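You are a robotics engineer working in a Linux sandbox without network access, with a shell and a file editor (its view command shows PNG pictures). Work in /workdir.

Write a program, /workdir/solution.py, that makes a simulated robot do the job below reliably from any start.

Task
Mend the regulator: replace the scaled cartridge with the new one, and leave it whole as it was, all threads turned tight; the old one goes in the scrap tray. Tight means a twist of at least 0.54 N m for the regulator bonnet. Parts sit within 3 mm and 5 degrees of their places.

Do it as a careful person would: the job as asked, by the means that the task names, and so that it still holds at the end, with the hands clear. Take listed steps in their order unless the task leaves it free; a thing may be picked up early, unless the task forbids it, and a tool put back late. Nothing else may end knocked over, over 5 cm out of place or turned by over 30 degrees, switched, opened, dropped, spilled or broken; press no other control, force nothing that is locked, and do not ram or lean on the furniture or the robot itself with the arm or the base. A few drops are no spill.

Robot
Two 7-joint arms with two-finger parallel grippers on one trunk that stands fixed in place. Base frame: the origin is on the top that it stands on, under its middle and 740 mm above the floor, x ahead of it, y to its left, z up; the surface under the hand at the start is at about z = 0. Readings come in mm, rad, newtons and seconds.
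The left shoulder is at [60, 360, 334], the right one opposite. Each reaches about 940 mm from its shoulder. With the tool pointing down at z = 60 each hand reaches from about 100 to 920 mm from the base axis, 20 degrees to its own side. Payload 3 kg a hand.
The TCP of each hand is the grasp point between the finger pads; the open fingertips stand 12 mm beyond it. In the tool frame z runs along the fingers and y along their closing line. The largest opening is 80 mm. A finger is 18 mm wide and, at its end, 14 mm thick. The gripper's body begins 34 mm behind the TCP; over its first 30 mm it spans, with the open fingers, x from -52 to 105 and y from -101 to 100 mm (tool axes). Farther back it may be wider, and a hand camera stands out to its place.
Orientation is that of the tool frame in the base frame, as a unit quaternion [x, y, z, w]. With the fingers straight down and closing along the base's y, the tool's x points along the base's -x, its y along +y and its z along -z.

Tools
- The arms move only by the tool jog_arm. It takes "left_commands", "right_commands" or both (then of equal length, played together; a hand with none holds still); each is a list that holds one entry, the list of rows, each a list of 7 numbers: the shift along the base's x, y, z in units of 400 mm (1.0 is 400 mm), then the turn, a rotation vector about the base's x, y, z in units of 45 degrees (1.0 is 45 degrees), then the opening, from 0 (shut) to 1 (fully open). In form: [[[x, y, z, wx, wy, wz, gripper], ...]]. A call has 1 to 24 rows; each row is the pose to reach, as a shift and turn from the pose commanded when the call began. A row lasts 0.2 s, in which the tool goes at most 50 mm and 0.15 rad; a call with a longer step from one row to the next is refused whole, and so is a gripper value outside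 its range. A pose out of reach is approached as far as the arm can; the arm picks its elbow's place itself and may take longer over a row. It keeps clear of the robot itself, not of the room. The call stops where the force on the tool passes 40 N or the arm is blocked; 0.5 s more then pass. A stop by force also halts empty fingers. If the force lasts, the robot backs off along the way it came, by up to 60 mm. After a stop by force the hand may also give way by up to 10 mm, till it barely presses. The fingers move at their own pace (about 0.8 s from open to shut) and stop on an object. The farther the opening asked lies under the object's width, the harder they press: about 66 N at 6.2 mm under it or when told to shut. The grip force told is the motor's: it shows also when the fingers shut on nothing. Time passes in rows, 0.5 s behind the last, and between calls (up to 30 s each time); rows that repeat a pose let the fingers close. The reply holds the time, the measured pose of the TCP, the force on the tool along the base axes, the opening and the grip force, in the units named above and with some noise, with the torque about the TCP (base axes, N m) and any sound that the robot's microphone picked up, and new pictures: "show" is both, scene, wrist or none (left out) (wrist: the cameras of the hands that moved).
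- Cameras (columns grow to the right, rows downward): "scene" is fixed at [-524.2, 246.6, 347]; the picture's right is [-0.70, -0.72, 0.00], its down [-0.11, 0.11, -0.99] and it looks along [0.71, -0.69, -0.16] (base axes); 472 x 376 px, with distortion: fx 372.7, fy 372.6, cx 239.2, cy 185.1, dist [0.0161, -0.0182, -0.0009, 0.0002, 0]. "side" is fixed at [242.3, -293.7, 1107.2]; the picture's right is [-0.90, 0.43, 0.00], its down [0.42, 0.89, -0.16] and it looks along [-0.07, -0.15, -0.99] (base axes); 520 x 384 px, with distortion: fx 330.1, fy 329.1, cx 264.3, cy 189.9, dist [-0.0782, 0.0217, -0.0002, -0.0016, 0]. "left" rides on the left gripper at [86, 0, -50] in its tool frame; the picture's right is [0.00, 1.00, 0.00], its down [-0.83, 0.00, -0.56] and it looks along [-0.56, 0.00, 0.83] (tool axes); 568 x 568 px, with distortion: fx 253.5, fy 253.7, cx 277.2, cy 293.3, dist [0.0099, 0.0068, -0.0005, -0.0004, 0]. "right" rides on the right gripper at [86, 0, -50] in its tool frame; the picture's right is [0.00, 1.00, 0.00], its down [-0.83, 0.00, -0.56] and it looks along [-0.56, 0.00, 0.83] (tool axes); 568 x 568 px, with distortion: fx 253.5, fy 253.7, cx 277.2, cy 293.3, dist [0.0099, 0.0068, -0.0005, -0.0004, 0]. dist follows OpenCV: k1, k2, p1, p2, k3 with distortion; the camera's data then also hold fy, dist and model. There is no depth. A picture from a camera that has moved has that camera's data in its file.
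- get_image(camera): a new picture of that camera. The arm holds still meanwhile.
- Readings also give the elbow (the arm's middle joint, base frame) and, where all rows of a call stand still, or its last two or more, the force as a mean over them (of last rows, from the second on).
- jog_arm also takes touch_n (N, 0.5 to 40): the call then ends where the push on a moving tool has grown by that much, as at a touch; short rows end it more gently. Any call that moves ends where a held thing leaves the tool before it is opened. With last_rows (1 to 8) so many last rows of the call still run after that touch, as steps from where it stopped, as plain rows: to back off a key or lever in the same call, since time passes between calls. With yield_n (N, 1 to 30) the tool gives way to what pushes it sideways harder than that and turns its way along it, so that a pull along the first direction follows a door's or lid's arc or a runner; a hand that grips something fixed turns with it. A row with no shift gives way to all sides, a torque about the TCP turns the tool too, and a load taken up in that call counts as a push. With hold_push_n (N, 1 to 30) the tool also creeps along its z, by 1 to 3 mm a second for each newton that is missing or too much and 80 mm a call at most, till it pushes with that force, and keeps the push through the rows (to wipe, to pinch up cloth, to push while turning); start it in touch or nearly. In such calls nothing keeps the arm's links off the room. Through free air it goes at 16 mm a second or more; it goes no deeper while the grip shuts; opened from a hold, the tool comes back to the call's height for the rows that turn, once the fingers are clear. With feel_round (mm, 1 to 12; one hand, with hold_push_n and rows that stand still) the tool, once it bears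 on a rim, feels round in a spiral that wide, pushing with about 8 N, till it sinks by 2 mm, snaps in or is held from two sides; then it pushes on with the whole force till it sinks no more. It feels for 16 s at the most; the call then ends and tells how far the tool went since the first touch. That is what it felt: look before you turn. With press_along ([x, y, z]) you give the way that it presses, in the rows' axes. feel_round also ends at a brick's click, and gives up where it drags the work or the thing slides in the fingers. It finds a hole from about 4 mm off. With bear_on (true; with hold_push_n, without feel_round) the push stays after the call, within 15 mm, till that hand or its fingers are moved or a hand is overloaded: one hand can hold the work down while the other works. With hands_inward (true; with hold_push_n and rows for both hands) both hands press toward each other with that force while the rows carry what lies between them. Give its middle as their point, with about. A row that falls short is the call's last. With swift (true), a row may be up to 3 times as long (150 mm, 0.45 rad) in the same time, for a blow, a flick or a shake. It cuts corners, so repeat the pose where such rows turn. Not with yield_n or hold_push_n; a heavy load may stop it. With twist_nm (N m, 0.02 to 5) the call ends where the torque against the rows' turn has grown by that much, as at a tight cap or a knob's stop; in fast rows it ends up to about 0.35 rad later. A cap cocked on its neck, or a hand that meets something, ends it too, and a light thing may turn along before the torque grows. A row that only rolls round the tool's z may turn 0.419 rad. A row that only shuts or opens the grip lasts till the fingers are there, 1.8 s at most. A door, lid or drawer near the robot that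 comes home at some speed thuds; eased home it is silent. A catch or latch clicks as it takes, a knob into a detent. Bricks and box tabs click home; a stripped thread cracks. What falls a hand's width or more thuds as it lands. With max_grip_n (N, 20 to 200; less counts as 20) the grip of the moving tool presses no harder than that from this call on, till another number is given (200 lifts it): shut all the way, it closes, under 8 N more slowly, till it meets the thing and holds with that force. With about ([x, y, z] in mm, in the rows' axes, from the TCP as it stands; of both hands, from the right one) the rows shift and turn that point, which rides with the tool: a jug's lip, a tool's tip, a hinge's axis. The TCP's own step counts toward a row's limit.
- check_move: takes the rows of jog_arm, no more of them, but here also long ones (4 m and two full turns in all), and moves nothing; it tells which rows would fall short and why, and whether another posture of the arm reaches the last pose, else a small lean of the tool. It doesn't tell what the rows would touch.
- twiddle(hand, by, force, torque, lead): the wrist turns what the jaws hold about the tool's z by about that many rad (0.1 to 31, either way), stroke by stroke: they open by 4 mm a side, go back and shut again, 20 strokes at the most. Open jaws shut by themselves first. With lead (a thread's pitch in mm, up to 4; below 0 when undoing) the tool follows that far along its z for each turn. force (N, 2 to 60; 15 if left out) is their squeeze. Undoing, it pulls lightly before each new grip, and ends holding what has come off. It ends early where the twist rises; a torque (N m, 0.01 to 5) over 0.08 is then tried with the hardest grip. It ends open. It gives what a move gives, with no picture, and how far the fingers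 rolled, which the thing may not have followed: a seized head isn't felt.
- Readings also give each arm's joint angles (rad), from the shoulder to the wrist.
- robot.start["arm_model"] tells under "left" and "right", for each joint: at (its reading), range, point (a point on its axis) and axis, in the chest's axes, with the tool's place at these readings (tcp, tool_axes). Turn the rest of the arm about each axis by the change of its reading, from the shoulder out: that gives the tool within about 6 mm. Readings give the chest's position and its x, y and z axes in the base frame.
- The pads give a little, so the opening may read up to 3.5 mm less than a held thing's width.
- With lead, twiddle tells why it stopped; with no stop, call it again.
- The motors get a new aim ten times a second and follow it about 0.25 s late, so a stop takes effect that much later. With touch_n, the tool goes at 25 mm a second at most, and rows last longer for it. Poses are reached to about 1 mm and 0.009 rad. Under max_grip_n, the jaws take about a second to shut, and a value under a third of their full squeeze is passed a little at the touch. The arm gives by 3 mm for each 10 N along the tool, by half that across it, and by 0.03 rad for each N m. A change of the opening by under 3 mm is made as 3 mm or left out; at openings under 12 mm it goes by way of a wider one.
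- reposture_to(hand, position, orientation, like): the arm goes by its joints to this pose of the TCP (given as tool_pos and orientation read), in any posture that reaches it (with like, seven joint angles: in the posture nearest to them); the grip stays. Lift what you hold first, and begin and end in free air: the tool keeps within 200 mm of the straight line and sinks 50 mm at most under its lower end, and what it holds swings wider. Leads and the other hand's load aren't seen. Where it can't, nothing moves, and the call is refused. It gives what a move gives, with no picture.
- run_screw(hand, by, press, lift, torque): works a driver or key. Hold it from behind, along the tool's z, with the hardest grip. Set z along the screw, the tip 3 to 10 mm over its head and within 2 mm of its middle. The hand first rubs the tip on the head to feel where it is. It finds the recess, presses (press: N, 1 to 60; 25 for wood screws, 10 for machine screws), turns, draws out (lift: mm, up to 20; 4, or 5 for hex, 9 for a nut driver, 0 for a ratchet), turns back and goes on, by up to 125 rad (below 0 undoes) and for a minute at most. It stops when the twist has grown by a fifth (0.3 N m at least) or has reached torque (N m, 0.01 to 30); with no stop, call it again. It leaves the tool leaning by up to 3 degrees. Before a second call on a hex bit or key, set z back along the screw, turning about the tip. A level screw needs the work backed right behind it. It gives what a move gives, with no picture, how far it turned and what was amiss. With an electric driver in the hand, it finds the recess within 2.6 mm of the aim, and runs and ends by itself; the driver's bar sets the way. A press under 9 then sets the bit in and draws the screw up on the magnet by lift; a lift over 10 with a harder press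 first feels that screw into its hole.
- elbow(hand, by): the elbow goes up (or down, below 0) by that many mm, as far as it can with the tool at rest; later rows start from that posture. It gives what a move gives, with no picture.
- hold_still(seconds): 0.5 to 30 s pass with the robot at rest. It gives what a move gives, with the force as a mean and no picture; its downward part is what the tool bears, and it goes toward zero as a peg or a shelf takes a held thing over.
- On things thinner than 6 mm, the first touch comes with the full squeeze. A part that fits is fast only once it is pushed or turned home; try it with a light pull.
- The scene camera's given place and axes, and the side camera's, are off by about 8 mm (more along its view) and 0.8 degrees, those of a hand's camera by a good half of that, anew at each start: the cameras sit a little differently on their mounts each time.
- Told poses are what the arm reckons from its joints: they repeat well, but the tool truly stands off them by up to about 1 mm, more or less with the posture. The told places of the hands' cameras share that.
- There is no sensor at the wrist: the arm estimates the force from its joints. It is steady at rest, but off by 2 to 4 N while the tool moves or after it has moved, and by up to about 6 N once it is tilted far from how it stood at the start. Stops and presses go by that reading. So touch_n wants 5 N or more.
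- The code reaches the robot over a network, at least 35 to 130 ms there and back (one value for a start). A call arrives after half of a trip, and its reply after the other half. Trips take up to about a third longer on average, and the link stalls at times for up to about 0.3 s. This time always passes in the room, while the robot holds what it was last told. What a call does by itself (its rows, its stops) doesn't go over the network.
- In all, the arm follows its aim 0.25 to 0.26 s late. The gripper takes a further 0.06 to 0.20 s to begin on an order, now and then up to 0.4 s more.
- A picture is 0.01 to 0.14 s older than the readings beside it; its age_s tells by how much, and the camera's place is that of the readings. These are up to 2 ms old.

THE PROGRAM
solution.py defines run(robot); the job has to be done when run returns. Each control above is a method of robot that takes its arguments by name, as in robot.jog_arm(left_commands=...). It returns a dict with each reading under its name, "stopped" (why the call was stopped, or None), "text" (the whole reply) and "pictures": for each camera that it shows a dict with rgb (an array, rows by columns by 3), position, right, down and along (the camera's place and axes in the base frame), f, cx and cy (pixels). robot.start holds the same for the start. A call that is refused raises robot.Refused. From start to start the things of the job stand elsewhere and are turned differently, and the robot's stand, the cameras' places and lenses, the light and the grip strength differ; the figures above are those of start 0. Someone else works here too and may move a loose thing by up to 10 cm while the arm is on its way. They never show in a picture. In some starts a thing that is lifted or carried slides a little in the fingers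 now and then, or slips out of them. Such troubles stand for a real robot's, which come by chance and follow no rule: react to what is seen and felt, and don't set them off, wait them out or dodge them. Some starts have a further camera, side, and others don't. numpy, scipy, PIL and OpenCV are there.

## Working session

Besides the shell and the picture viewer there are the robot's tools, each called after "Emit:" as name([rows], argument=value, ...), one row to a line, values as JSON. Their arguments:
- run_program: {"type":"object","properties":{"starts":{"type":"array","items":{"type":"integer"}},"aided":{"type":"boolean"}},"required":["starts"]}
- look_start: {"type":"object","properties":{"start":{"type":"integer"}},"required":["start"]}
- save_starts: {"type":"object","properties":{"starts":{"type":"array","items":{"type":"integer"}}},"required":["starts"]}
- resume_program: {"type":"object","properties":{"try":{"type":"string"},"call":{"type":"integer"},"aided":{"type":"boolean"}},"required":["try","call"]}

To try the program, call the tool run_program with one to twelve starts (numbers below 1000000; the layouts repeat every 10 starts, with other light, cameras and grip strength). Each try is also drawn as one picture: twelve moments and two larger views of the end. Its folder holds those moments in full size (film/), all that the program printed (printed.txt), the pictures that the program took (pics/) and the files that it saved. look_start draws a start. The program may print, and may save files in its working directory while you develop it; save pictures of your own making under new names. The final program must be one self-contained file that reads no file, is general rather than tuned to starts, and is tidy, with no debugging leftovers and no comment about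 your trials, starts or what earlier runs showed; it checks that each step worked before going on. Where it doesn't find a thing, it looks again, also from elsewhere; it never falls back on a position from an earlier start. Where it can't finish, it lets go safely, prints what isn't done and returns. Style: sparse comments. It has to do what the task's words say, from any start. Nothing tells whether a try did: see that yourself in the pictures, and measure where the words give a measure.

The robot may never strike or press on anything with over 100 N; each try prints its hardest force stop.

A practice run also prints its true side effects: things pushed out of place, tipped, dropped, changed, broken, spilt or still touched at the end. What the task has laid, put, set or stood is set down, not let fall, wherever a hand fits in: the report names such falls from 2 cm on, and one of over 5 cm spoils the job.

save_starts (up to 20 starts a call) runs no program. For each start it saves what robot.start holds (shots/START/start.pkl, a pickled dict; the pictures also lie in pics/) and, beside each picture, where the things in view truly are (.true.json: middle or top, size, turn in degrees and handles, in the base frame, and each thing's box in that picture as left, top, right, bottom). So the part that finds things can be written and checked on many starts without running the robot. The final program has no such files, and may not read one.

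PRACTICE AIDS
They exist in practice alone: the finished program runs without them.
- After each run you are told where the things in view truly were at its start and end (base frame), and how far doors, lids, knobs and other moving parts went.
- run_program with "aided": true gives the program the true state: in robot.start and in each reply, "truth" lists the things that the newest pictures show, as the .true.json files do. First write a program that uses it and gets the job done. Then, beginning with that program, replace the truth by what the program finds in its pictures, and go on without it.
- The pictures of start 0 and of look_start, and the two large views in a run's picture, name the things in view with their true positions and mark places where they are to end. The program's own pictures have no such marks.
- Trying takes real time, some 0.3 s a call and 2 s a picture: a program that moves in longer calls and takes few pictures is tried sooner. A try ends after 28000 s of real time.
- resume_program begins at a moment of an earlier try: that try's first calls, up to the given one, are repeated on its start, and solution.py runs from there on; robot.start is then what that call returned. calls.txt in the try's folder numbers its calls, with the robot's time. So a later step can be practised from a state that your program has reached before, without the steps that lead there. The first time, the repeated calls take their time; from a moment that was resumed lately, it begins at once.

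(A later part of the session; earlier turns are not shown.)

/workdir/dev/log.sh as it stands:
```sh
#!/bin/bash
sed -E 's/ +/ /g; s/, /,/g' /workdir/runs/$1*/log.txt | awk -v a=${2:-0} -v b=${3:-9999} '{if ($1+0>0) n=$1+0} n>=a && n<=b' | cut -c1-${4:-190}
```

```bash
cd /workdir; cat src/e_job.py
```

```text
# The job

# How a part is taken: at which height of it, at what width, with what opening, with what turn of the hand from its axis and with
# what lean; width and turn may be left open. final is the lean at which it is then put in its place, None if it cannot be. Once
# it is held: its held point and its axis in the tool frame, and its Place with the yaw counted from the hand's.
Grasp = namedtuple('Grasp', 'hold width opening turn lean final point axis stance', defaults=(None,) * 3)


def straight(part, lean=0.0):
    return Grasp(part.hold, part.width, part.width + PLAY, None, lean, lean)


def loose(part, hold, opening, turn, lean):
    """A grasp that is only good for carrying; a part that lies askew turns in the fingers."""
    return Grasp(hold, None, opening, turn, lean, lean if part is OLD else None)


def span(part, hold, turn):
    """How wide a lying part is between the fingers."""
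    heights = np.linspace(0, part.height, 50)
    points = (heights - hold + 1j * np.outer(np.linspace(-1, 1, 15), np.interp(heights, *zip(*part.profile)))) * np.exp(1j * turn)
    return 2 * abs(points.imag[abs(points.real) < 13]).max()


def grasps(part, place):
    """A lying part is taken so that the hand can stand it up, if there is room for that."""
    if place.rise == UPRIGHT:
        askew = [loose(part, part.height - 14, 80, None, 0.0)] if place.z - part.hold > part.seat + 4 else []
        return [straight(part, lean) for lean in (0.0, 0.25, -0.35, 0.45, 0.7)] + askew
    tip = UPRIGHT - place.rise
    erecting = [straight(part, lean)._replace(turn=turn, final=lean + (tip if turn else -tip))
                for turn, lean in ((np.pi, -0.3), (0, 0.7), (0, 0.5), (np.pi, 0.0), (0, 0.0))]
    holds = [*product(part.waists, (0, 0.4, -0.4)), *product([part.height / 2], (UPRIGHT, 1.2, -1.2, 0.8, -0.8))]
    carrying = [loose(part, hold, min(span(part, hold, turn) + 14, 80), turn + flip, lean)
                for lean, (hold, turn), flip in product(sorted(np.arange(-6, 11) / 10, key=abs), holds, (0, np.pi))
                if span(part, hold, turn) < 72]
    return carrying if part is OLD else erecting + carrying


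def tip_depth(lean):
    return FINGERTIP * np.cos(lean) + 9 * abs(np.sin(lean))


def grip_point(part, place, grasp):
    """The TCP for a grasp. A leaning fingertip is kept off the part's shoulder and off the bench; a loose grasp is shallow."""
    along = grasp.hold - part.hold or max(tip_depth(grasp.final or 0) - FINGERTIP, 0)
    point = at(place.xy, place.z) + along * axis_of(place.yaw, place.rise)
    if grasp.turn is not None and not grasp.width:
        point -= (4 + 7 * np.sin(grasp.turn) ** 2) * down(place.yaw + grasp.turn, grasp.lean)[:, 2]
    return at(point, max(point[2], place.z - stance_of(part, place)[1] + tip_depth(grasp.lean) + 2))


class Job:
    def __init__(self, robot):
        self.robot = robot
        readings = dict(robot.start)
        self.hands = [Hand(robot, name, readings) for name in ('right', 'left')]
        self.views = [View(robot.start['pictures'][hand.name], hand, self.hands) for hand in self.hands]
        self.bench = Bench(self.hands)
        self.main = self.strokes = None
        self.scrapped, self.slack = False, 0
        self.tried_spots, self.tried_grasps = [], []

    # Getting about

    def other(self, hand):
        return self.hands[hand is self.hands[0]]

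    def planner(self, hand, opening=None):
        """A planner for the arm as things are, or for a later opening and with the other arm at rest."""
        other = self.other(hand)
        posture = other.q if opening is None or other.resting else other.rest
        return Planner(hand.arm, self.bench.shapes, (other.arm, posture), opening or hand.gap, bool(hand.part), self.slack)

    def station(self, hand, position, touch, yaw=None, lean=0.0, sweep=0.0, near=None, opening=58):
        return self.planner(hand, opening).station(hand.q if near is None else near, position, touch, yaw, lean, sweep)

    def best_station(self, hand, positions, touch, lean, near=None):
        stations = []
        for position in positions:
            stations.append(self.station(hand, position, touch, lean=lean, near=near))
            if stations[-1].room > 25:
                break
        return max(stations, key=lambda station: station.room)

    def choose_rest(self, hand):
        planner, regulator = self.planner(hand), self.bench.regulator[:2]
        places = at(hand.arm.shoulder, 440) + 390 * axis_of(np.sign(hand.arm.shoulder[1]) * np.array([1.0, 0.6, 0.2, -0.2]), 0)
        stations = [planner.station(hand.q, place, None) for place in places]
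        hand.rest = max(stations, key=lambda station: min(station.room, 35) + min(norm(station.xy - regulator), 600) / 20).q

    def choose_main(self):
        """The arm and the stroke that turn the bonnet best."""
        position = at(self.bench.regulator, BONNET.seat + BONNET.hold)
        for sweep, needed in ((2.6, 25), (1.8, 20), (1.2, 14), (0.8, 3)):
            options = [(self.station(hand, position, ['regulator'], sweep=sweep), hand) for hand in self.hands]
            strokes, main = max(options, key=lambda option: min(option[0].room, 45))
            if strokes.room >= needed:
                return strokes, main
        raise Trouble('neither arm can turn the bonnet')

    def retire(self, hand):
        if not hand.resting:
            hand.travel(self.planner(hand), hand.rest)

    def visit(self, hand, station):
        if station.room < 3:
            raise Trouble('a place is out of the clear reach of the arm')
        self.retire(self.other(hand))
        hand.travel(self.planner(hand), station.q)
        hand.perch = hand.q

    def check_way(self, hand, position, orientation, touch):
        way = [(between, orientation) for between in np.linspace(hand.pos, position, 5)]
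        if self.planner(hand).follow(hand.q, way, touch)[0][0] < 0:
            raise Trouble('the way down is not clear')

    def descend(self, hand, position, orientation, touch):
        self.check_way(hand, position, orientation, touch)
        hand.go(position, orientation, within=0.6, touch=BUMP)

    def rise(self, hand):
        """Straight up, or by the joints where the arm is too cramped for that."""
        try:
            if hand.pos[2] < HOVER - 5:
                hand.go(at(hand.aim, HOVER), hand.aim_rot, within=5)
        except Cramped:
            hand.travel(self.planner(hand), hand.perch)

    # Looking

    def look(self, hand):
        return View(self.robot.get_image(camera=hand.name)['pictures'][hand.name], hand, self.hands)

    def look_round(self, centres, close=False):
        """Views from above at these places, from one side after another; close views have nothing in their way."""
        for centre, yaw in product(centres, (0, UPRIGHT, -UPRIGHT, np.pi)):
            hands = sorted(self.hands, key=lambda hand: norm(hand.pos[:2] - centre))
            for height, hand in product((250, 400) if close else (400,), hands):
                position = at(centre, height) - (height - 140) / 2 * axis_of(yaw, 0)
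                if not close or self.bench.in_sight(position + down(yaw) @ hand.camera_place, centre):
                    station = self.station(hand, position, None, yaw)
                    if station.room > 20:
                        self.visit(hand, station)
                        yield self.look(hand)
                        break

    def survey(self):
        bench = self.bench
        for hand, way in zip(self.hands, (1, -1)):
            if hand.rest is None:
                hand.rest = hand.q
                hand.go(at(hand.pos - [np.clip(hand.pos[0] - 420, 0, 60), 0, 0], 440), hand.rot)
                for _ in range(2):
                    hand.shift((0, 0, 0), way * UPRIGHT * UP, turn_step=0.3)
                    self.views.append(self.look(hand))
                hand.rest = hand.q
            find_mount([view for view in self.views if view.hand is hand and view.gap > 70])
        more = self.look_round([(280, 0), (280, -280), (280, 280)])
        while not bench.read(self.views):
            view = next(more, None)
            if view is None:
                break
            self.views.append(view)
        if bench.regulator is None or bench.tray is None:
            raise Trouble('the regulator or the scrap tray is not to be seen')
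        for part in (OLD, SPRING, BONNET):
            bench.seat(part, part.seat)
        glimpses = [bench.seek(NEW, [view], bench.regulator, 800, NEW.stances[:1]) for view in self.views]
        score, place = max(glimpses, key=lambda found: found[0])
        if score > 0.45:
            bench.put(NEW, place)
        else:
            self.find(NEW, bench.regulator[:2])
        bench.note_clutter(self.views)
        self.views.clear()
        for hand in self.hands:
            self.choose_rest(hand)

    def find(self, part, near):
        """Looks over the bench until it is sure of a part, or else takes the likeliest; two closer views tell how it lies."""
        bench, examined, found = self.bench, [], []
        for view in self.look_round([near + (0, side) for side in (0, -300, 300)]):
            score, glimpse = bench.seek(part, [view], near, 800, part.stances, shunned=examined)
            if score < 0.25:
                continue
            views = list(islice(self.look_round([glimpse.xy], close=True), 2)) or [view]
            bench.carve([view] + views)
            score, place, seen = bench.identify(part, views, glimpse.xy)
            if seen is not part:
                bench.put(seen, place)
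                continue
            examined.append(glimpse.xy)
            if score > 0.33:
                found.append((score - 0.1 * len(self.tried_at(part, place.xy, 50)), place))
                if found[-1][0] > 0.55:
                    break
        if not found:
            raise Trouble(f'the {part.name} is not to be seen', 6)
        bench.put(part, max(found, key=lambda entry: entry[0])[1])

    def probe(self, part, press=False):
        """Feels with shut fingers whether and how high a part stands in the regulator, and may press it home."""
        hand, top = self.main, at(self.bench.regulator, part.seat + part.height + FINGERTIP)
        station = self.station(hand, top, ['regulator'])
        hand.set_opening(0)
        self.visit(hand, station)
        orientation = down(station.yaw)
        self.descend(hand, top + 42 * UP, orientation, ['regulator'])
        if hand.feel(top - 8 * UP, orientation, step=1.2, expected=top[2]):
            if press:
                hand.go(hand.pos + 2 * UP, orientation)
                hand.feel(top - 17 * UP, orientation, FIRM, 1.0, top[2])
            self.bench.seat(part, part.seat + max(hand.pos[2] - top[2], 0))
        else:
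            self.bench.take(part)
            self.bench.missing[part] = top[:2]
        self.rise(hand)

    def recall(self, part):
        """Finds a part that went missing. An old cartridge that was lost by the tray and is not on the bench lies in the tray."""
        bench = self.bench
        if part in bench.missing and part in bench.stack:
            self.probe(part)
        if part in bench.missing:
            try:
                self.find(part, bench.missing[part])
            except Trouble:
                if part is not OLD or norm(bench.missing[part] - bench.tray[:2]) > STRAY:
                    raise
                self.scrapped = True

    def check_place(self, part, views, within):
        """Updates a part's place from the latest view; it has to be about where it was thought to be."""
        bench = self.bench
        was = bench.places[part]
        score, place = bench.seek(part, views[-1:], was.xy, 136, [stance_of(part, was)], was.yaw + np.linspace(-0.75, 0.75, 7))
        still = place and norm(place.xy - was.xy) < within and abs(wrap(place.yaw - was.yaw)) < 0.3
        if score < (0.2 if still else 0.33 if was.rise == UPRIGHT else 0.6):
            bench.lose(part, was.xy)
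            raise Trouble(f'the {part.name} is not where it was')
        rim = round_rim(part, place[2:])
        pose, _ = trace(views if still else views[-1:], rim, np.r_[place.xy, place.yaw], ('thing', 'mat'), (5, 3, 2))
        bench.put(part, place._replace(xy=pose[:2], yaw=0.0 if place.rise == UPRIGHT else pose[2]))
        if not still:
            raise Trouble(f'the {part.name} has been moved')

    # Picking up and setting down

    def approach(self, hand, part, station, grasp):
        """Brings the open fingers round a part, on the bench or in the regulator."""
        bench, inside = self.bench, part in self.bench.stack

        def pose(above):
            place = bench.places[part]
            yaw = station.yaw if grasp.turn is None else place.yaw + grasp.turn
            top = part.height - part.hold if place.rise == UPRIGHT else part.radius
            return grip_point(part, place, grasp) + (above + top if above else 0) * UP, down(yaw, grasp.lean)
        hand.open(grasp.opening)
        self.visit(hand, station)
        if not inside:
            views = [self.look(hand)]
            self.check_place(part, views, 15)
            self.descend(hand, *pose(38), [part.name])
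            self.check_place(part, views + [self.look(hand)], 8)
        self.descend(hand, *pose(20), ['regulator' if inside else part.name])
        position, orientation = pose(0)
        if hand.feel(position, orientation, 8):
            if hand.pos[2] > position[2] + 6:
                hand.lost = part
                hand.open(hand.opening + 8)
                raise Trouble(f'the fingers met something over the {part.name}')
            hand.go(at(position, hand.pos[2] + 1), orientation)

    def hold(self, hand, part, grasp):
        """Notes how the fingers hold a part, which now goes with the hand."""
        place = self.bench.places[part]
        point, axis = np.array([at(place.xy, place.z) - hand.pos, axis_of(place.yaw, place.rise)]) @ hand.rot
        point[1] = (part.hold - grasp.hold) * axis[1]
        stance = place._replace(yaw=place.yaw - hand.yaw, z=stance_of(part, place)[1])
        hand.grasp = grasp._replace(point=point, axis=axis, stance=stance)
        self.bench.take(part)

    def pick(self, hand, part, station, grasp):
        """A part on the bench is drawn a little away from what it may lean on."""
        self.approach(hand, part, station, grasp)
        hand.grip(part, grasp.width)
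        inside, away = part in self.bench.stack, self.bench.way_out(part)
        self.hold(hand, part, grasp)
        if hand.shift(40 * UP, step=2.5) if inside else hand.shift(25 * UP + away, touch=BUMP + 4):
            hand.lost = part
            hand.release()
            raise Trouble(f'the {part.name} did not come up')
        self.rise(hand)

    def tried_at(self, part, xy, within=20):
        return [grasp for was, there, grasp in self.tried_grasps if was is part and norm(there - xy) < within]

    def ranked_grasps(self, part, touch):
< truncated lines 302-337 >
...]
            if station.room >= 3 and min(self.planner(hand, 1).follow(station.q, way, [part.name])[:2]) >= 3:
                hand.set_opening(0)
                self.visit(hand, station)
                hand.lost = part
                self.tried_grasps.append((part, self.bench.places[part].xy, ()))
                self.descend(hand, start, orientation, [])
                hand.toward(end, orientation, step=3.0, touch=BUMP)
                return True
        return False

    def choose_grasp(self, part, goals, touch):
        """A hand, a grasp and its station, and a station at one of the goals if the part's held point can be put there."""
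        place = self.bench.places[part]
        beside = ['regulator' if part in self.bench.stack else part.name]
        best, hands = (-np.inf,), (self.main, self.other(self.main))
        for n, ((most, handicap, grasp), hand) in enumerate(product(self.ranked_grasps(part, beside), hands)):
            if most > best[0] + 1 + n / 10:
                yaw = None if grasp.turn is None else place.yaw + grasp.turn
                source = self.station(hand, grip_point(part, place, grasp), beside, yaw, grasp.lean, opening=grasp.opening)
                placing = grasp.final is not None
                goal = source.room >= 3 and placing and self.best_station(hand, goals, touch, grasp.final, source.q)
                direct = goal and goal.room >= 6
                merit = min(source.room, goal.room if direct else 20, 20) - handicap - 20 * (placing and not direct)
                if source.room >= 3 and merit > best[0]:
                    best = merit, hand, grasp, source, direct and goal
        return best[1:]

    def lift(self, part, goals, touch):
        """Picks a part up; gives the hand and its station at a goal. What defies the fingers is pushed for the next try."""
        xy, on_bench = self.bench.places[part].xy, part not in self.bench.stack
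        stubborn = len(self.tried_at(part, xy)) % 4 == 3
        try:
            for self.slack in (0, 6, 12):
                choice = self.choose_grasp(part, goals, touch)
                if on_bench and (stubborn or not choice) and self.nudge(part):
                    break
                if choice:
                    hand, grasp, source, goal = choice
                    self.tried_grasps.append((part, xy, grasp))
                    self.pick(hand, part, source, grasp)
                    return hand, goal
        finally:
            self.slack = 0
        self.bench.lose(part, xy)
        raise Trouble(f'the {part.name} is out of clear reach', 3)

    def fetch(self, part, goals, touch):
        """A part that cannot be taken to a goal at once is put in the open, for the next try."""
        hand, goal = self.lift(part, goals, touch)
        if not goal:
            self.park(hand, self.hands)
            raise Trouble(f'the {part.name} cannot be taken all the way')
        return hand, goal

    def set_down(self, hand, station, z, touch, within):
        """Lowers the held part until it rests, which should be on a top at the height z; gives its Place."""
        part, grasp, orientation = hand.part, hand.grasp, down(station.yaw, station.lean)
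        position = at(station.xy, z + grasp.stance.z - (orientation @ grasp.point)[2])
        self.check_way(hand, position + 24 * UP, orientation, touch)
        early = hand.feel(position + 24 * UP, orientation, BUMP, 35.0)
        touched = early or hand.feel(at(position, z), orientation, step=0.8, expected=position[2])
        if not touched or hand.pos[2] > position[2] + within:
            raise Trouble(f'the {part.name} did not come to rest')
        yaw = 0.0 if grasp.stance.rise == UPRIGHT else grasp.stance.yaw + hand.yaw
        place = Place((hand.pos + hand.rot @ grasp.point)[:2], yaw, grasp.stance.rise, z + grasp.stance.z)
        hand.release()
        return place

    def lay_ready(self, hand, positions):
        """A station at which a lying part is put down so that the next grasp has room to stand it up."""
        stance = hand.grasp.stance
        for position, grasp, taker in product(positions, grasps(hand.part, stance)[:3], self.hands):
            source = self.station(taker, position, [], lean=grasp.lean)
            if source.room > 18:
                station = self.station(hand, position, [], source.yaw - grasp.turn - stance.yaw, hand.grasp.lean)
                if station.room > 10:
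                    return station
        return None

    def park(self, hand, takers=None):
        """Puts the held part on the mat, the way it was when picked up."""
        part, stance = hand.part, hand.grasp.stance
        spots = []
        for xy in self.bench.spots(takers or [hand]):
            if len(spots) < 12 and all(norm(xy - other) > 60 for other in spots + self.tried_spots):
                spots.append(xy)
        if not spots:
            raise Trouble(f'no free place for the {part.name}')
        positions = [at(xy, max(stance.z, 17)) for xy in spots]
        station = None if stance.rise == UPRIGHT else self.lay_ready(hand, positions)
        station = station or self.best_station(hand, positions, [], hand.grasp.lean)
        self.tried_spots.append(station.xy)
        self.visit(hand, station)
        if not self.bench.is_bare(self.look(hand), station.xy):
            raise Trouble(f'no free place for the {part.name}')
        self.bench.put(part, self.set_down(hand, station, 0, [], part.height))
        self.rise(hand)

    def fit(self, part, blocked, seated, force=LIGHT):
        """Lowers a part into the regulator until its foot is at the height seated; where it lands at blocked, feels round."""
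        self.recall(part)
        if self.bench.foot(part) < seated + 4:
            return
        goal = at(self.bench.regulator, seated + part.hold)
        hand, station = self.fetch(part, [goal], ['regulator'])
        self.visit(hand, station)
        orientation = down(station.yaw, station.lean)
        home = goal - orientation @ hand.grasp.point
        self.descend(hand, home + (blocked - seated + 15) * UP, orientation, ['regulator'])
        for offset in SEARCH:
            hand.go(at(home + offset, hand.pos[2]), orientation, within=0.5)
            hand.feel(home + offset - (8 + force / 3) * UP, orientation, force, 1.0, home[2])
            # A part that has slid in the fingers hangs lower, so that the hand stops higher.
            if hand.pos[2] - home[2] < min(blocked - seated - 3.5, 16):
                self.bench.seat(part, seated)
                hand.release()
                self.rise(hand)
                return
            hand.shift(4 * UP)
        raise Trouble(f'the {part.name} does not go in')

    # The bonnet's thread

    def reach_bonnet(self):
        if self.main is None:
            strokes, hand = self.choose_main()
            self.visit(hand, strokes)
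            views = []
            for way in (-0.4, 0.4):
                hand.go(at(strokes.xy, HOVER), down(strokes.yaw + way * strokes.sweep))
                views.append(self.look(hand))
            self.bench.see_regulator(views)
            self.strokes, self.main = strokes, hand
        self.approach(self.main, BONNET, self.strokes, straight(BONNET))
        return self.main, self.strokes

    def regrip(self, way):
        """Takes the bonnet afresh, at this share of the stroke from its middle."""
        hand, place = self.main, self.bench.places[BONNET]
        hand.open(BONNET.width + PLAY)
        hand.tie_aim()
        hand.go(at(place.xy, place.z), down(self.strokes.yaw + way * self.strokes.sweep), turn_step=0.14)
        hand.grip(BONNET, BONNET.width)

    def follow_thread(self, turn):
        self.bench.seat(BONNET, np.clip(self.bench.foot(BONNET) + LEAD * turn / TURN, BONNET.seat, THREAD_START + 1))

    def centre(self, grips):
        """Shut fingers stand evenly about the bonnet, which tells where its axis is along their closing line."""
        hand, pose = self.main, self.bench.regulator
        grips.append((hand.rot[:2, 1], hand.pos[:2]))
        lines = np.array([line for line, _ in grips])
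        offsets = np.array([line @ (xy - pose[:2]) for line, xy in grips])
        self.bench.move_regulator(pose + at(np.linalg.solve(lines.T @ lines + 0.02 * np.eye(2), lines.T @ offsets), 0))

    def unscrew(self):
        hand, strokes = self.reach_bonnet()
        grips = []
        for way in (0.5, -0.1):
            self.regrip(way)
            self.centre(grips)
        for stroke in range(int(6 * TURN / strokes.sweep)):
            self.regrip(-0.5)
            self.centre(grips)
            if hand.shift((LEAD * strokes.sweep / TURN + 1.5) * UP, strokes.sweep * UP, turn_step=0.25 if stroke else 0.1):
                raise Trouble('the bonnet does not turn')
            self.centre(grips)
            self.follow_thread(strokes.sweep)
            if self.bench.foot(BONNET) > THREAD_START - 2 and not hand.shift(12 * UP, step=1.5, touch=7):
                self.bench.seat(BONNET, hand.pos[2] - BONNET.hold)
                self.hold(hand, BONNET, straight(BONNET))
                self.rise(hand)
                return
        raise Trouble('the bonnet does not come off')

    def tighten(self, slack):
        """Turns on in small steps while the thread resists; True once it is tight, or the fingers slip at a twist high enough."""
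        twists = []
        for _ in range(11):
            self.main.shift((0, 0, 0), -0.04 * UP)
            twists.append(self.main.twist - slack)
            if min(twists[-2:]) > TIGHT - 0.1 and twists[-1] > TIGHT and len(twists) > 1:
                return True
            if len(twists) > 2 and max(twists[-3:]) < 0.25:
                return False
        return np.mean(sorted(twists)[-5:]) > TIGHT - 0.12

    def screw_on(self):
        self.fit(BONNET, 89, THREAD_START)
        hand, strokes = self.reach_bonnet()
        slack = []
        for _ in range(int(7 * TURN / strokes.sweep)):
            self.regrip(0.5)
            slack.append(hand.twist)
            left, before = self.bench.foot(BONNET) - BONNET.seat, hand.yaw
            stopped = hand.shift(-(LEAD * strokes.sweep / TURN + 0.7) * UP, -strokes.sweep * UP,
                                 turn_step=0.16 if left > 1.5 else 0.1, twist_nm=0.3)
            turn = (before - hand.yaw + 0.3) % TURN - 0.3
            self.follow_thread(-turn)
            if stopped and turn < strokes.sweep - 0.45 and self.tighten(np.mean(slack)):
                if left - LEAD * turn / TURN > 2.5:
                    break
                hand.open(BONNET.width + PLAY)
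                self.rise(hand)
                return
        hand.open(BONNET.width + PLAY)
        self.rise(hand)
        self.unscrew()
        raise Trouble('the bonnet does not run home on its thread')

    # The steps

    def take_bonnet_off(self):
        self.recall(BONNET)
        if BONNET in self.bench.stack:
            self.unscrew()
            self.park(self.main)

    def take_spring_out(self):
        self.recall(SPRING)
        if SPRING in self.bench.stack:
            hand, _ = self.lift(SPRING, [at(self.bench.regulator, SPRING.seat + SPRING.hold)], ['regulator'])
            self.park(hand)

    def scrap_old(self):
        def places():
            return placed([(0, 0, 0), (0, 25, 0), (0, -25, 0), (12, 0, 0), (-12, 0, 0)], bench.tray) + (RAISED + height) * UP
        bench = self.bench
        self.recall(OLD)
        if self.scrapped:
            return
        _, height = stance_of(OLD, bench.places[OLD])
        hand, station = self.fetch(OLD, places(), ['tray'])
        for _ in range(4):
            self.visit(hand, station)
            bench.see_tray(self.look(hand))
            if norm(places()[:, :2] - station.xy).min() < 10:
                bench.put(OLD, self.set_down(hand, station, RAISED, ['tray'], 14))
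                self.scrapped = True
                self.rise(hand)
                return
            station = self.best_station(hand, places(), ['tray'], station.lean)
        raise Trouble('the scrap tray does not stay in its place')

    def fit_new(self):
        self.fit(NEW, 74, NEW.seat, FIRM)
        self.check_home(NEW, press=True)

    def fit_spring(self):
        self.fit(SPRING, 93, SPRING.seat)
        self.check_home(SPRING)

    def check_home(self, part, press=False):
        self.probe(part, press)
        if self.bench.foot(part) > part.seat + 2.5:
            raise Trouble(f'the {part.name} does not go home')

    def stand_clear(self):
        for hand in self.hands:
            self.retire(hand)

    def recover(self):
        """After a trouble: the hands come up, and a part that is still held goes onto the bench."""
        for hand in self.hands:
            if hand.lost:
                self.bench.lose(hand.lost, hand.pos[:2], STRAY)
                hand.lost = None
            if hand.part in self.bench.stack:
                hand.release()
            self.rise(hand)
            if hand.part:
                self.park(hand)

    def let_go(self):
        """Lowers what cannot be parked onto whatever is under it."""
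        for hand in self.hands:
            if hand.part and hand.feel(at(hand.pos, 0), hand.aim_rot):
                hand.release()
                self.rise(hand)

    def attempt(self, step, tries):
        """Gives None when the step has worked, else its last trouble."""
        trouble = None
        while tries > 0:
            try:
                if trouble:
                    self.recover()
                return step()
            except Trouble as found:
                trouble = found
                tries -= found.tries
        return trouble

    def run(self):
        steps = [('find the regulator, the scrap tray and the new cartridge', self.survey, 8),
                 ('take the bonnet off', self.take_bonnet_off, 8),
                 ('take the spring out', self.take_spring_out, 8),
                 ('put the old cartridge in the scrap tray', self.scrap_old, 16),
                 ('fit the new cartridge', self.fit_new, 16),
                 ('fit the spring', self.fit_spring, 16),
                 ('screw the bonnet on tight', self.screw_on, 16),
                 ('move the hands clear', self.stand_clear, 3)]
        while steps:
            _, step, tries = steps[0]
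            trouble = self.attempt(step, tries)
            if not trouble:
                steps.pop(0)
            elif self.attempt(self.recover, 3):
                self.attempt(self.let_go, 1)
                break
            elif step == self.scrap_old and not self.bench.stack:
                # An old cartridge that lies awkwardly waits until the other parts are off the bench.
                steps.insert(-1, steps.pop(0))
            else:
                break
        if steps:
            print(f'Stopped, as {trouble}. Not done: ' + '; '.join(name for name, _, _ in steps) + '.')


def run(robot):
    Job(robot).run()
```

```bash
cd /workdir; dev/log.sh 029_start184 222 245 220; echo; dev/log.sh 029_start197 140 172 220; echo; dev/log.sh 029_start197 215 300 200
```

```text
222 screw_on r t548 [300.8,-150.0,121.1] y18.1 F [0.0,0.2,0.0] T 0.16 g 33.8 
223 screw_on>regrip>open r t550 [300.8,-150.0,121.1] y18.1 F [0.2,0.4,0.1] T 0.14 g 57.8 
224 screw_on>regrip>go r t554 [300.6,-149.7,121.5] y167.3 F [0.8,-0.2,0.1] T -0.02 g 57.8 
225 screw_on>regrip>grip r t556 [300.6,-149.9,121.5] y167.3 F [0.7,-0.2,0.1] T -0.04 g 33.8 
226 screw_on r t562 [300.5,-150.0,120.6] y60.0 F [0.3,-1.5,5.8] T -0.25 g 33.8 STOP
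227 screw_on>tighten r t563 [300.7,-150.1,120.6] y58.0 F [-2.7,-3.1,7.7] T -0.18 g 33.8 
228 screw_on>tighten r t564 [300.6,-150.2,120.2] y55.7 F [6.1,3.7,-3.0] T 0.33 g 33.8 
229 screw_on>tighten r t564 [300.3,-150.7,119.7] y53.2 F [-1.4,-0.2,0.4] T 0.48 g 33.8 
230 screw_on>tighten r t566 [300.1,-150.9,119.3] y51.3 F [1.1,-0.7,-3.2] T 0.57 g 33.8 
231 screw_on>tighten r t566 [300.0,-150.8,119.0] y49.0 F [5.2,0.9,-8.1] T -0.12 g 33.8 
232 screw_on>tighten r t567 [299.9,-150.9,119.0] y46.9 F [10.5,0.2,-16.3] T -0.47 g 33.8 
!! 233 screw_on>tighten stopped in row 2 (right hand): the force on the tool passed its limit at 88 N (the readings are from after the stop); the commande
233 screw_on>tighten r t568 [299.9,-150.9,119.4] y45.5 F [2.6,-1.3,2.8] T -0.87 g 33.8 STOP
234 screw_on>regrip>open r t570 [299.9,-151.0,118.6] y46.0 F [0.2,0.2,0.7] T -0.1 g 58.0 
235 screw_on>regrip>go r t574 [300.5,-150.2,120.1] y167.4 F [1.0,0.2,0.6] T 0.01 g 58.0 
236 screw_on>regrip>grip r t575 [300.7,-149.8,120.2] y167.4 F [0.9,0.9,0.8] T -0.03 g 34.0 
237 screw_on r t576 [300.7,-149.9,120.2] y165.9 F [-4.9,-0.7,8.5] T -0.58 g 34.0 STOP
238 screw_on>tighten r t577 [300.7,-149.8,120.2] y165.9 F [-5.0,-2.8,9.9] T 0.79 g 34.0 
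239 screw_on>tighten r t578 [300.7,-149.8,120.2] y164.3 F [-5.3,-2.7,10.0] T 1.06 g 34.0 
240 screw_on>tighten r t579 [300.7,-149.9,120.2] y161.7 F [-4.8,-3.7,9.1] T 0.91 g 34.0 
241 screw_on>open r t580 [300.7,-149.9,120.2] y160.5 F [2.2,0.1,0.8] T -0.09 g 58.0 
242 screw_on>rise>go r t582 [300.5,-149.8,214.8] y160.5 F [1.3,-1.0,0.7] T -0.07 g 58.0 
243 stand_clear>retire>travel r t583 [377.0,-235.0,360.0] y163.0 F [1.3,-1.0,0.6] T -0.02 g 58.0 dev 0.04 
244 stand_clear>retire>travel r t585 [383.4,-442.4,458.1] y155.5 F [1.6,-0.5,-0.1] T 0.01 g 58.0 dev 0.01 
245 stand_clear>retire>travel r t586 [270.9,-688.7,439.7] y140.6 F [0.4,0.9,0.8] T -0.15 g 58.0 dev 0.01 
!! END t586 calls 245 cpu 48

140 visit>travel>go l t326 [188.8,-60.2,179.1] y176.4 F [1.1,0.2,-0.1] T -0.01 g 14.8 
141 visit>travel>go l t328 [161.5,-53.3,176.4] y163.2 F [2.1,-0.1,-1.6] T -0.17 g 14.8 
142 fit_new>fit>visit>travel l t329 [147.0,-31.3,175.9] y154.3 F [0.1,-0.2,-2.3] T -0.19 g 14.8 dev 0.05 
143 fit_new>fit>visit>travel l t331 [98.5,-49.9,215.0] y125.7 F [2.0,0.8,-1.6] T 0.07 g 14.8 dev 0.04 
144 fit_new>fit>descend>go l t335 [98.9,-49.9,142.4] y125.7 F [0.1,1.1,0.8] T -0.11 g 14.8 
145 fit_new>fit>go l t336 [98.9,-49.9,142.5] y125.7 F [0.1,1.0,0.7] T -0.12 g 14.8 
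146 fit_new>fit>feel l t341 [98.8,-50.5,121.9] y125.9 F [0.2,1.3,7.8] T -0.26 g 14.8 
147 fit_new>fit>feel l t346 [98.5,-50.6,102.4] y125.8 F [1.2,-0.7,13.6] T -0.05 g 14.8 
148 fit_new>fit>feel l t349 [98.9,-50.4,91.1] y125.9 F [0.0,0.6,0.8] T -0.05 g 14.8 STOP
149 fit_new>fit>release>open l t351 [98.9,-50.4,91.1] y125.9 F [-0.1,0.5,0.7] T -0.07 g 38.7 
150 fit_new>fit>rise>go l t352 [98.8,-49.7,215.5] y125.7 F [0.6,1.1,-2.3] T -0.03 g 38.7 
 # station l [ 98.78 -49.85 106. ] yaw 2.20 lean 0.00 sweep 0.0 room 32
151 fit_new>check_home>probe l t355 [98.7,-49.8,215.5] y125.7 F [0.7,1.1,-2.3] T -0.03 g 0.0 
152 fit_new>check_home>probe>visit>travel l t355 [98.7,-49.8,215.4] y125.9 F [0.9,1.0,-1.9] T -0.08 g 0.0 dev 0.01 
153 fit_new>check_home>probe>descend>go l t359 [99.0,-50.0,148.3] y125.7 F [0.2,0.1,0.3] T -0.07 g 0.0 
154 fit_new>check_home>probe>feel l t364 [99.0,-49.7,121.7] y125.9 F [0.4,0.1,0.8] T -0.08 g 0.0 
155 fit_new>check_home>probe>feel l t368 [98.8,-49.4,106.3] y125.9 F [1.1,2.0,2.5] T -0.02 g 0.0 STOP
156 fit_new>check_home>probe>go l t368 [99.0,-49.6,108.3] y125.8 F [0.9,1.1,-0.9] T -0.02 g 0.0 
157 fit_new>check_home>probe>feel l t371 [98.3,-49.7,106.3] y125.7 F [0.4,-0.3,0.8] T 0.19 g 0.0 STOP
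!! 158 >check_home>probe>rise>go stopped in row 1 (left hand): the force on the tool passed its limit at 88 N (the readings are from after the stop); the commanded
158 fit_new>check_home>probe>rise>go l t372 [98.0,-49.5,106.6] y125.7 F [-0.3,0.8,1.0] T -0.11 g 0.0 STOP
!! 158 TROUBLE the left hand was stopped on its way (stopped in row 1 (left hand): the force on the tool passed its limit at 88 N (the readings are from after the stop); the commanded pose is now the measured one)
159 recover>rise>go l t374 [97.8,-49.9,214.8] y125.7 F [0.2,0.2,-0.8] T -0.12 g 0.0 
 # station l [ 98.78 -49.85 106. ] yaw 2.20 lean 0.00 sweep 0.0 room 32
160 fit_new>check_home>probe l t376 [97.8,-50.0,214.8] y125.7 F [0.2,0.2,-0.8] T -0.12 g 0.0 
161 fit_new>check_home>probe>visit>travel l t377 [98.7,-49.9,214.9] y125.7 F [-0.5,0.4,-0.2] T -0.09 g 0.0 dev 0.03 
162 fit_new>check_home>probe>descend>go l t380 [98.7,-49.9,148.4] y125.7 F [2.1,0.5,1.7] T 0.09 g 0.0 
163 fit_new>check_home>probe>feel l t385 [98.7,-49.7,121.8] y125.7 F [1.4,-0.5,1.6] T -0.22 g 0.0 
!! 164 new>check_home>probe>feel stopped in row 15 (left hand): the force on the tool passed its limit at 42 N (the readings are from after the stop); the commande
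164 fit_new>check_home>probe>feel l t389 [98.7,-50.2,106.4] y125.7 F [0.5,0.3,0.8] T -0.29 g 0.0 STOP
165 fit_new>check_home>probe>go l t390 [98.6,-50.1,108.2] y125.7 F [0.8,0.2,-0.4] T -0.32 g 0.0 
166 fit_new>check_home>probe>feel l t393 [98.5,-50.3,106.2] y125.7 F [0.4,0.3,0.4] T -0.22 g 0.0 STOP
167 fit_new>check_home>probe>rise>go l t394 [98.6,-49.6,215.2] y125.7 F [0.1,0.6,-0.3] T -0.29 g 0.0 
 # station l [ 304.2 -215.92 33. ] yaw 2.50 lean 0.00 sweep 0.0 room 57
 # station l [ 98.78 -49.85 111. ] yaw 2.25 lean 0.00 sweep 0.0 room 36
168 fit>fetch>lift>pick>approach>open l t398 cpu1.6 [98.6,-49.7,215.3] y125.7 F [0.1,0.6,-0.2] T -0.29 g 48.4 
169 fetch>lift>pick>approach>visit>travel l t399 [289.6,-117.1,200.3] y135.1 F [-0.8,-0.1,0.0] T -0.05 g 48.4 dev 0.02 
170 fetch>lift>pick>approach>visit>travel l t401 [304.0,-216.7,214.9] y143.3 F [1.4,1.7,-1.0] T 0.06 g 48.4 dev 0.02 
171 fit_spring>fit>fetch>lift>pick>approach PIC p12 
 # find_part spring 0.91 [ 303.2 -214.92 0. 1.57]
 # trace [ 304.41 -216.59 0.04] 1.00
172 lift>pick>approach>descend>go l t408 [304.4,-216.5,79.8] y143.3 F [1.4,0.9,1.3] T -0.16 g 48.4 

215 crew_on>reach_bonnet>approach>descend>go l t496 [98.7,-49.2,173.2] y155.9 F [-0.3,-0.7,1.6] T -0.17 g 58.2 
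216 screw_on>reach_bonnet>approach>feel l t499 [98.6,-50.1,127.1] y155.9 F [-0.8,0.1,0.8] T -0.2 g 58.2 
217 screw_on>regrip>open l t500 [98.7,-50.1,127.0] y155.9 F [-0.8,0.3,0.8] T -0.2 g 58.2 
218 screw_on>regrip>go l t503 [98.9,-50.1,126.8] y-152.5 F [0.8,-0.7,0.1] T 0.04 g 58.2 
219 screw_on>regrip>grip l t504 [98.8,-49.9,126.8] y-152.5 F [0.8,-0.8,0.2] T 0.06 g 34.1 
220 screw_on l t507 [98.7,-50.0,126.2] y104.2 F [-0.3,0.2,-0.2] T -0.22 g 34.1 
221 screw_on>regrip>open l t509 [98.7,-50.0,126.2] y104.2 F [0.2,0.5,-0.1] T -0.17 g 58.0 
222 screw_on>regrip>go l t512 [99.0,-50.0,126.9] y-152.5 F [-0.5,-1.0,-0.7] T -0.26 g 58.0 
223 screw_on>regrip>grip l t514 [99.0,-49.9,126.8] y-152.6 F [-0.4,-0.5,0.4] T -0.29 g 33.8 
224 screw_on l t516 [99.0,-50.1,126.5] y146.8 F [0.8,0.5,1.5] T -0.1 g 33.8 STOP
225 screw_on>tighten l t517 [99.0,-50.1,126.5] y144.6 F [1.0,0.8,1.1] T -0.08 g 33.8 
226 screw_on>tighten l t518 [99.0,-50.1,126.5] y142.6 F [0.5,0.9,1.0] T 0.03 g 33.8 
227 screw_on>tighten l t519 [99.0,-50.1,126.4] y139.9 F [0.2,0.2,1.4] T -0.1 g 33.8 
228 screw_on>regrip>open l t521 [99.0,-50.1,126.4] y139.9 F [0.3,0.0,1.2] T -0.14 g 58.0 
229 screw_on>regrip>go l t523 [99.2,-50.1,126.4] y-152.3 F [1.0,0.1,-0.7] T -0.04 g 58.0 
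230 screw_on>regrip>grip l t525 [99.1,-49.9,126.3] y-152.5 F [0.2,0.1,-0.4] T -0.03 g 33.8 
231 screw_on l t528 [99.0,-50.2,125.6] y104.0 F [-1.4,0.7,3.3] T -0.11 g 33.8 
232 screw_on>regrip>open l t529 [98.8,-50.4,124.6] y104.4 F [-0.9,0.8,0.4] T -0.04 g 58.0 
233 screw_on>regrip>go l t533 [99.0,-49.8,125.8] y-152.5 F [0.1,0.1,-0.3] T 0.14 g 58.0 
234 screw_on>regrip>grip l t534 [99.0,-49.8,125.8] y-152.5 F [0.0,-0.1,-0.2] T 0.15 g 34.1 
235 screw_on l t537 [98.8,-50.0,125.0] y104.3 F [-0.5,1.3,3.8] T -0.14 g 34.1 
236 screw_on>regrip>open l t539 [98.7,-50.0,124.1] y104.3 F [-0.1,-0.1,1.0] T -0.25 g 58.0 
237 screw_on>regrip>go l t542 [98.9,-50.0,124.7] y-152.5 F [1.1,-2.1,-0.9] T -0.07 g 58.0 
238 screw_on>regrip>grip l t544 [98.9,-49.9,124.6] y-152.5 F [0.9,-1.1,0.0] T -0.12 g 34.1 
239 screw_on l t547 [98.8,-50.0,124.1] y104.2 F [-0.2,-0.1,2.4] T -0.1 g 34.1 
240 screw_on>regrip>open l t548 [98.7,-49.8,123.2] y104.1 F [0.4,-0.7,-0.4] T -0.13 g 58.0 
241 screw_on>regrip>go l t552 [98.5,-50.0,124.3] y-152.3 F [0.9,-0.6,-0.2] T -0.16 g 58.0 
242 screw_on>regrip>grip l t553 [98.7,-50.2,124.3] y-152.5 F [1.3,-2.7,-0.2] T -0.12 g 34.1 
243 screw_on l t558 [98.9,-49.6,123.8] y104.2 F [-1.0,1.2,2.5] T 0.09 g 34.1 
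244 screw_on>regrip>open l t559 [98.8,-49.6,122.6] y104.2 F [-0.5,-0.4,-0.6] T 0.11 g 58.0 
245 screw_on>regrip>go l t562 [98.7,-49.2,123.6] y-152.3 F [-0.4,0.0,0.8] T -0.15 g 58.0 
246 screw_on>regrip>grip l t564 [99.1,-49.7,123.7] y-152.3 F [-0.6,0.1,1.1] T -0.1 g 33.8 
247 screw_on l t567 [98.9,-50.2,122.8] y104.2 F [-0.6,2.5,4.8] T -0.03 g 33.8 
248 screw_on>regrip>open l t569 [98.8,-50.1,121.8] y104.2 F [-0.6,1.5,1.7] T -0.09 g 58.0 
249 screw_on>regrip>go l t572 [98.5,-49.7,123.0] y-152.5 F [-0.5,-1.4,0.9] T -0.24 g 58.0 
250 screw_on>regrip>grip l t574 [98.7,-50.0,123.0] y-152.5 F [0.9,-2.5,2.0] T -0.24 g 33.8 
251 screw_on l t575 [98.6,-49.9,122.9] y-169.0 F [-0.1,-1.9,1.8] T 0.01 g 33.8 STOP
252 screw_on>tighten l t576 [98.7,-49.9,122.9] y-171.2 F [0.2,-0.1,1.7] T -0.11 g 33.8 
253 screw_on>tighten l t577 [98.6,-49.9,122.9] y-173.6 F [0.6,-0.4,1.0] T 0.04 g 33.8 
254 screw_on>tighten l t578 [98.6,-49.9,122.9] y-176.1 F [-0.6,-1.3,0.6] T -0.01 g 33.8 
255 screw_on>regrip>open l t579 [98.6,-49.9,122.8] y-176.2 F [0.2,0.1,0.6] T 0.03 g 58.0 
256 screw_on>regrip>go l t581 [98.8,-50.0,122.9] y-152.7 F [-1.1,0.3,0.2] T -0.14 g 58.0 
257 screw_on>regrip>grip l t582 [98.8,-50.0,122.8] y-152.7 F [-0.9,0.3,0.7] T -0.1 g 33.8 
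258 screw_on l t585 [98.8,-49.9,122.3] y104.2 F [-2.2,0.1,1.0] T -0.1 g 33.8 
259 screw_on>regrip>open l t587 [98.8,-49.9,122.2] y104.2 F [-1.9,0.1,1.0] T -0.04 g 58.0 
260 screw_on>regrip>go l t590 [98.5,-50.2,122.4] y-152.8 F [-0.9,-0.9,0.0] T -0.16 g 58.0 
261 screw_on>regrip>grip l t592 [98.5,-50.2,122.4] y-152.8 F [-1.2,-1.0,0.1] T -0.13 g 34.1 
262 screw_on l t594 [98.5,-49.8,122.1] y153.4 F [-1.6,0.0,0.7] T -0.18 g 34.1 STOP
263 screw_on>tighten l t595 [98.5,-49.8,122.1] y151.2 F [-0.9,0.5,1.4] T -0.26 g 34.1 
264 screw_on>tighten l t596 [98.5,-49.8,122.1] y148.9 F [-0.8,0.8,0.6] T -0.18 g 34.1 
265 screw_on>tighten l t597 [98.5,-49.8,122.1] y146.3 F [-1.0,0.1,0.2] T -0.25 g 34.1 
266 screw_on>regrip>open l t599 [98.5,-49.8,122.1] y146.3 F [0.0,0.3,0.1] T -0.22 g 58.0 
267 screw_on>regrip>go l t601 [98.5,-50.1,121.9] y-152.5 F [0.5,-0.5,0.1] T -0.07 g 58.0 
268 screw_on>regrip>grip l t603 [98.5,-50.1,122.1] y-152.5 F [0.7,-1.0,0.4] T -0.06 g 34.1 
269 screw_on l t608 [98.5,-49.6,121.6] y104.0 F [0.1,0.9,3.8] T -0.11 g 34.1 
270 screw_on>regrip>open l t609 [98.7,-49.5,120.6] y104.0 F [0.1,-0.3,0.8] T -0.18 g 58.0 
271 screw_on>regrip>go l t612 [98.6,-49.9,121.8] y-152.7 F [1.0,-1.2,-1.2] T 0.04 g 58.0 
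272 screw_on>regrip>grip l t614 [98.7,-50.0,121.9] y-152.6 F [1.6,-1.3,0.0] T -0.02 g 34.1 
273 screw_on l t618 [98.7,-49.8,121.4] y122.7 F [0.8,0.7,2.1] T -0.63 g 34.1 STOP
274 screw_on>regrip>open l t619 [98.7,-49.8,121.4] y123.8 F [0.4,0.0,1.7] T -0.15 g 58.0 
275 screw_on>regrip>go l t622 [98.7,-49.7,121.2] y-152.3 F [-1.1,1.6,0.7] T -0.12 g 58.0 
276 screw_on>regrip>grip l t624 [98.9,-50.0,121.2] y-152.3 F [-1.4,1.4,0.6] T -0.16 g 33.8 
277 screw_on l t625 [98.8,-49.9,121.2] y-153.7 F [0.0,1.5,1.3] T -0.36 g 33.8 STOP
278 screw_on>tighten l t626 [98.9,-49.9,121.2] y-154.5 F [-2.8,0.9,1.3] T 0.11 g 33.8 
279 screw_on>tighten l t627 [98.9,-49.9,121.2] y-156.7 F [-2.8,0.5,0.1] T 0.18 g 33.8 
280 screw_on>tighten l t628 [98.9,-50.0,121.2] y-159.0 F [-1.9,-0.9,0.4] T 0.24 g 33.8 
281 screw_on>tighten l t629 [98.8,-50.0,121.2] y-160.9 F [-0.6,0.5,0.2] T 0.74 g 33.8 
282 screw_on>tighten l t630 [98.8,-50.0,121.2] y-162.9 F [-0.1,0.6,0.6] T 0.65 g 33.8 
283 screw_on>tighten l t631 [98.8,-50.0,121.2] y-165.3 F [-0.6,0.4,2.3] T 0.68 g 33.8 
284 screw_on>tighten l t632 [98.9,-50.0,121.2] y-167.4 F [-2.1,-2.6,1.6] T 0.67 g 33.8 
285 screw_on>tighten l t633 [98.9,-50.0,121.1] y-169.6 F [-2.0,-2.5,1.3] T 0.68 g 33.8 
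286 screw_on>tighten l t634 [98.9,-50.0,121.2] y-172.0 F [-0.8,-0.3,1.6] T 0.8 g 33.8 
287 screw_on>tighten l t635 [99.0,-50.0,121.2] y-174.4 F [-1.0,0.3,2.0] T 0.71 g 33.8 
288 screw_on>tighten l t636 [99.1,-50.0,121.1] y-176.9 F [-0.8,0.0,2.1] T 0.47 g 34.1 
289 screw_on>open l t637 [99.1,-50.0,121.1] y-178.4 F [-0.4,0.2,1.6] T -0.4 g 58.0 
290 screw_on>rise>go l t639 [99.2,-49.4,215.2] y-178.3 F [0.7,-0.3,-0.2] T -0.09 g 58.0 
291 stand_clear>retire>travel l t640 [278.9,35.8,138.7] y-169.8 F [-0.7,-1.2,-0.5] T -0.24 g 58.0 dev 0.02 
292 stand_clear>retire>travel l t642 [415.9,169.6,184.8] y-153.8 F [0.4,-0.4,-1.0] T -0.3 g 58.0 dev 0.02 
293 stand_clear>retire>travel l t644 [478.5,314.1,296.0] y-139.8 F [0.6,-0.2,-0.8] T -0.06 g 58.0 dev 0.00 
294 stand_clear>retire>travel l t645 [456.8,455.3,400.7] y-133.9 F [0.5,-0.4,-1.5] T -0.18 g 58.0 dev 0.01 
295 stand_clear>retire>travel l t647 [381.5,580.1,440.1] y-133.7 F [1.0,-1.1,0.1] T -0.19 g 58.0 dev 0.00 
!! END t647 calls 295 cpu 53
```

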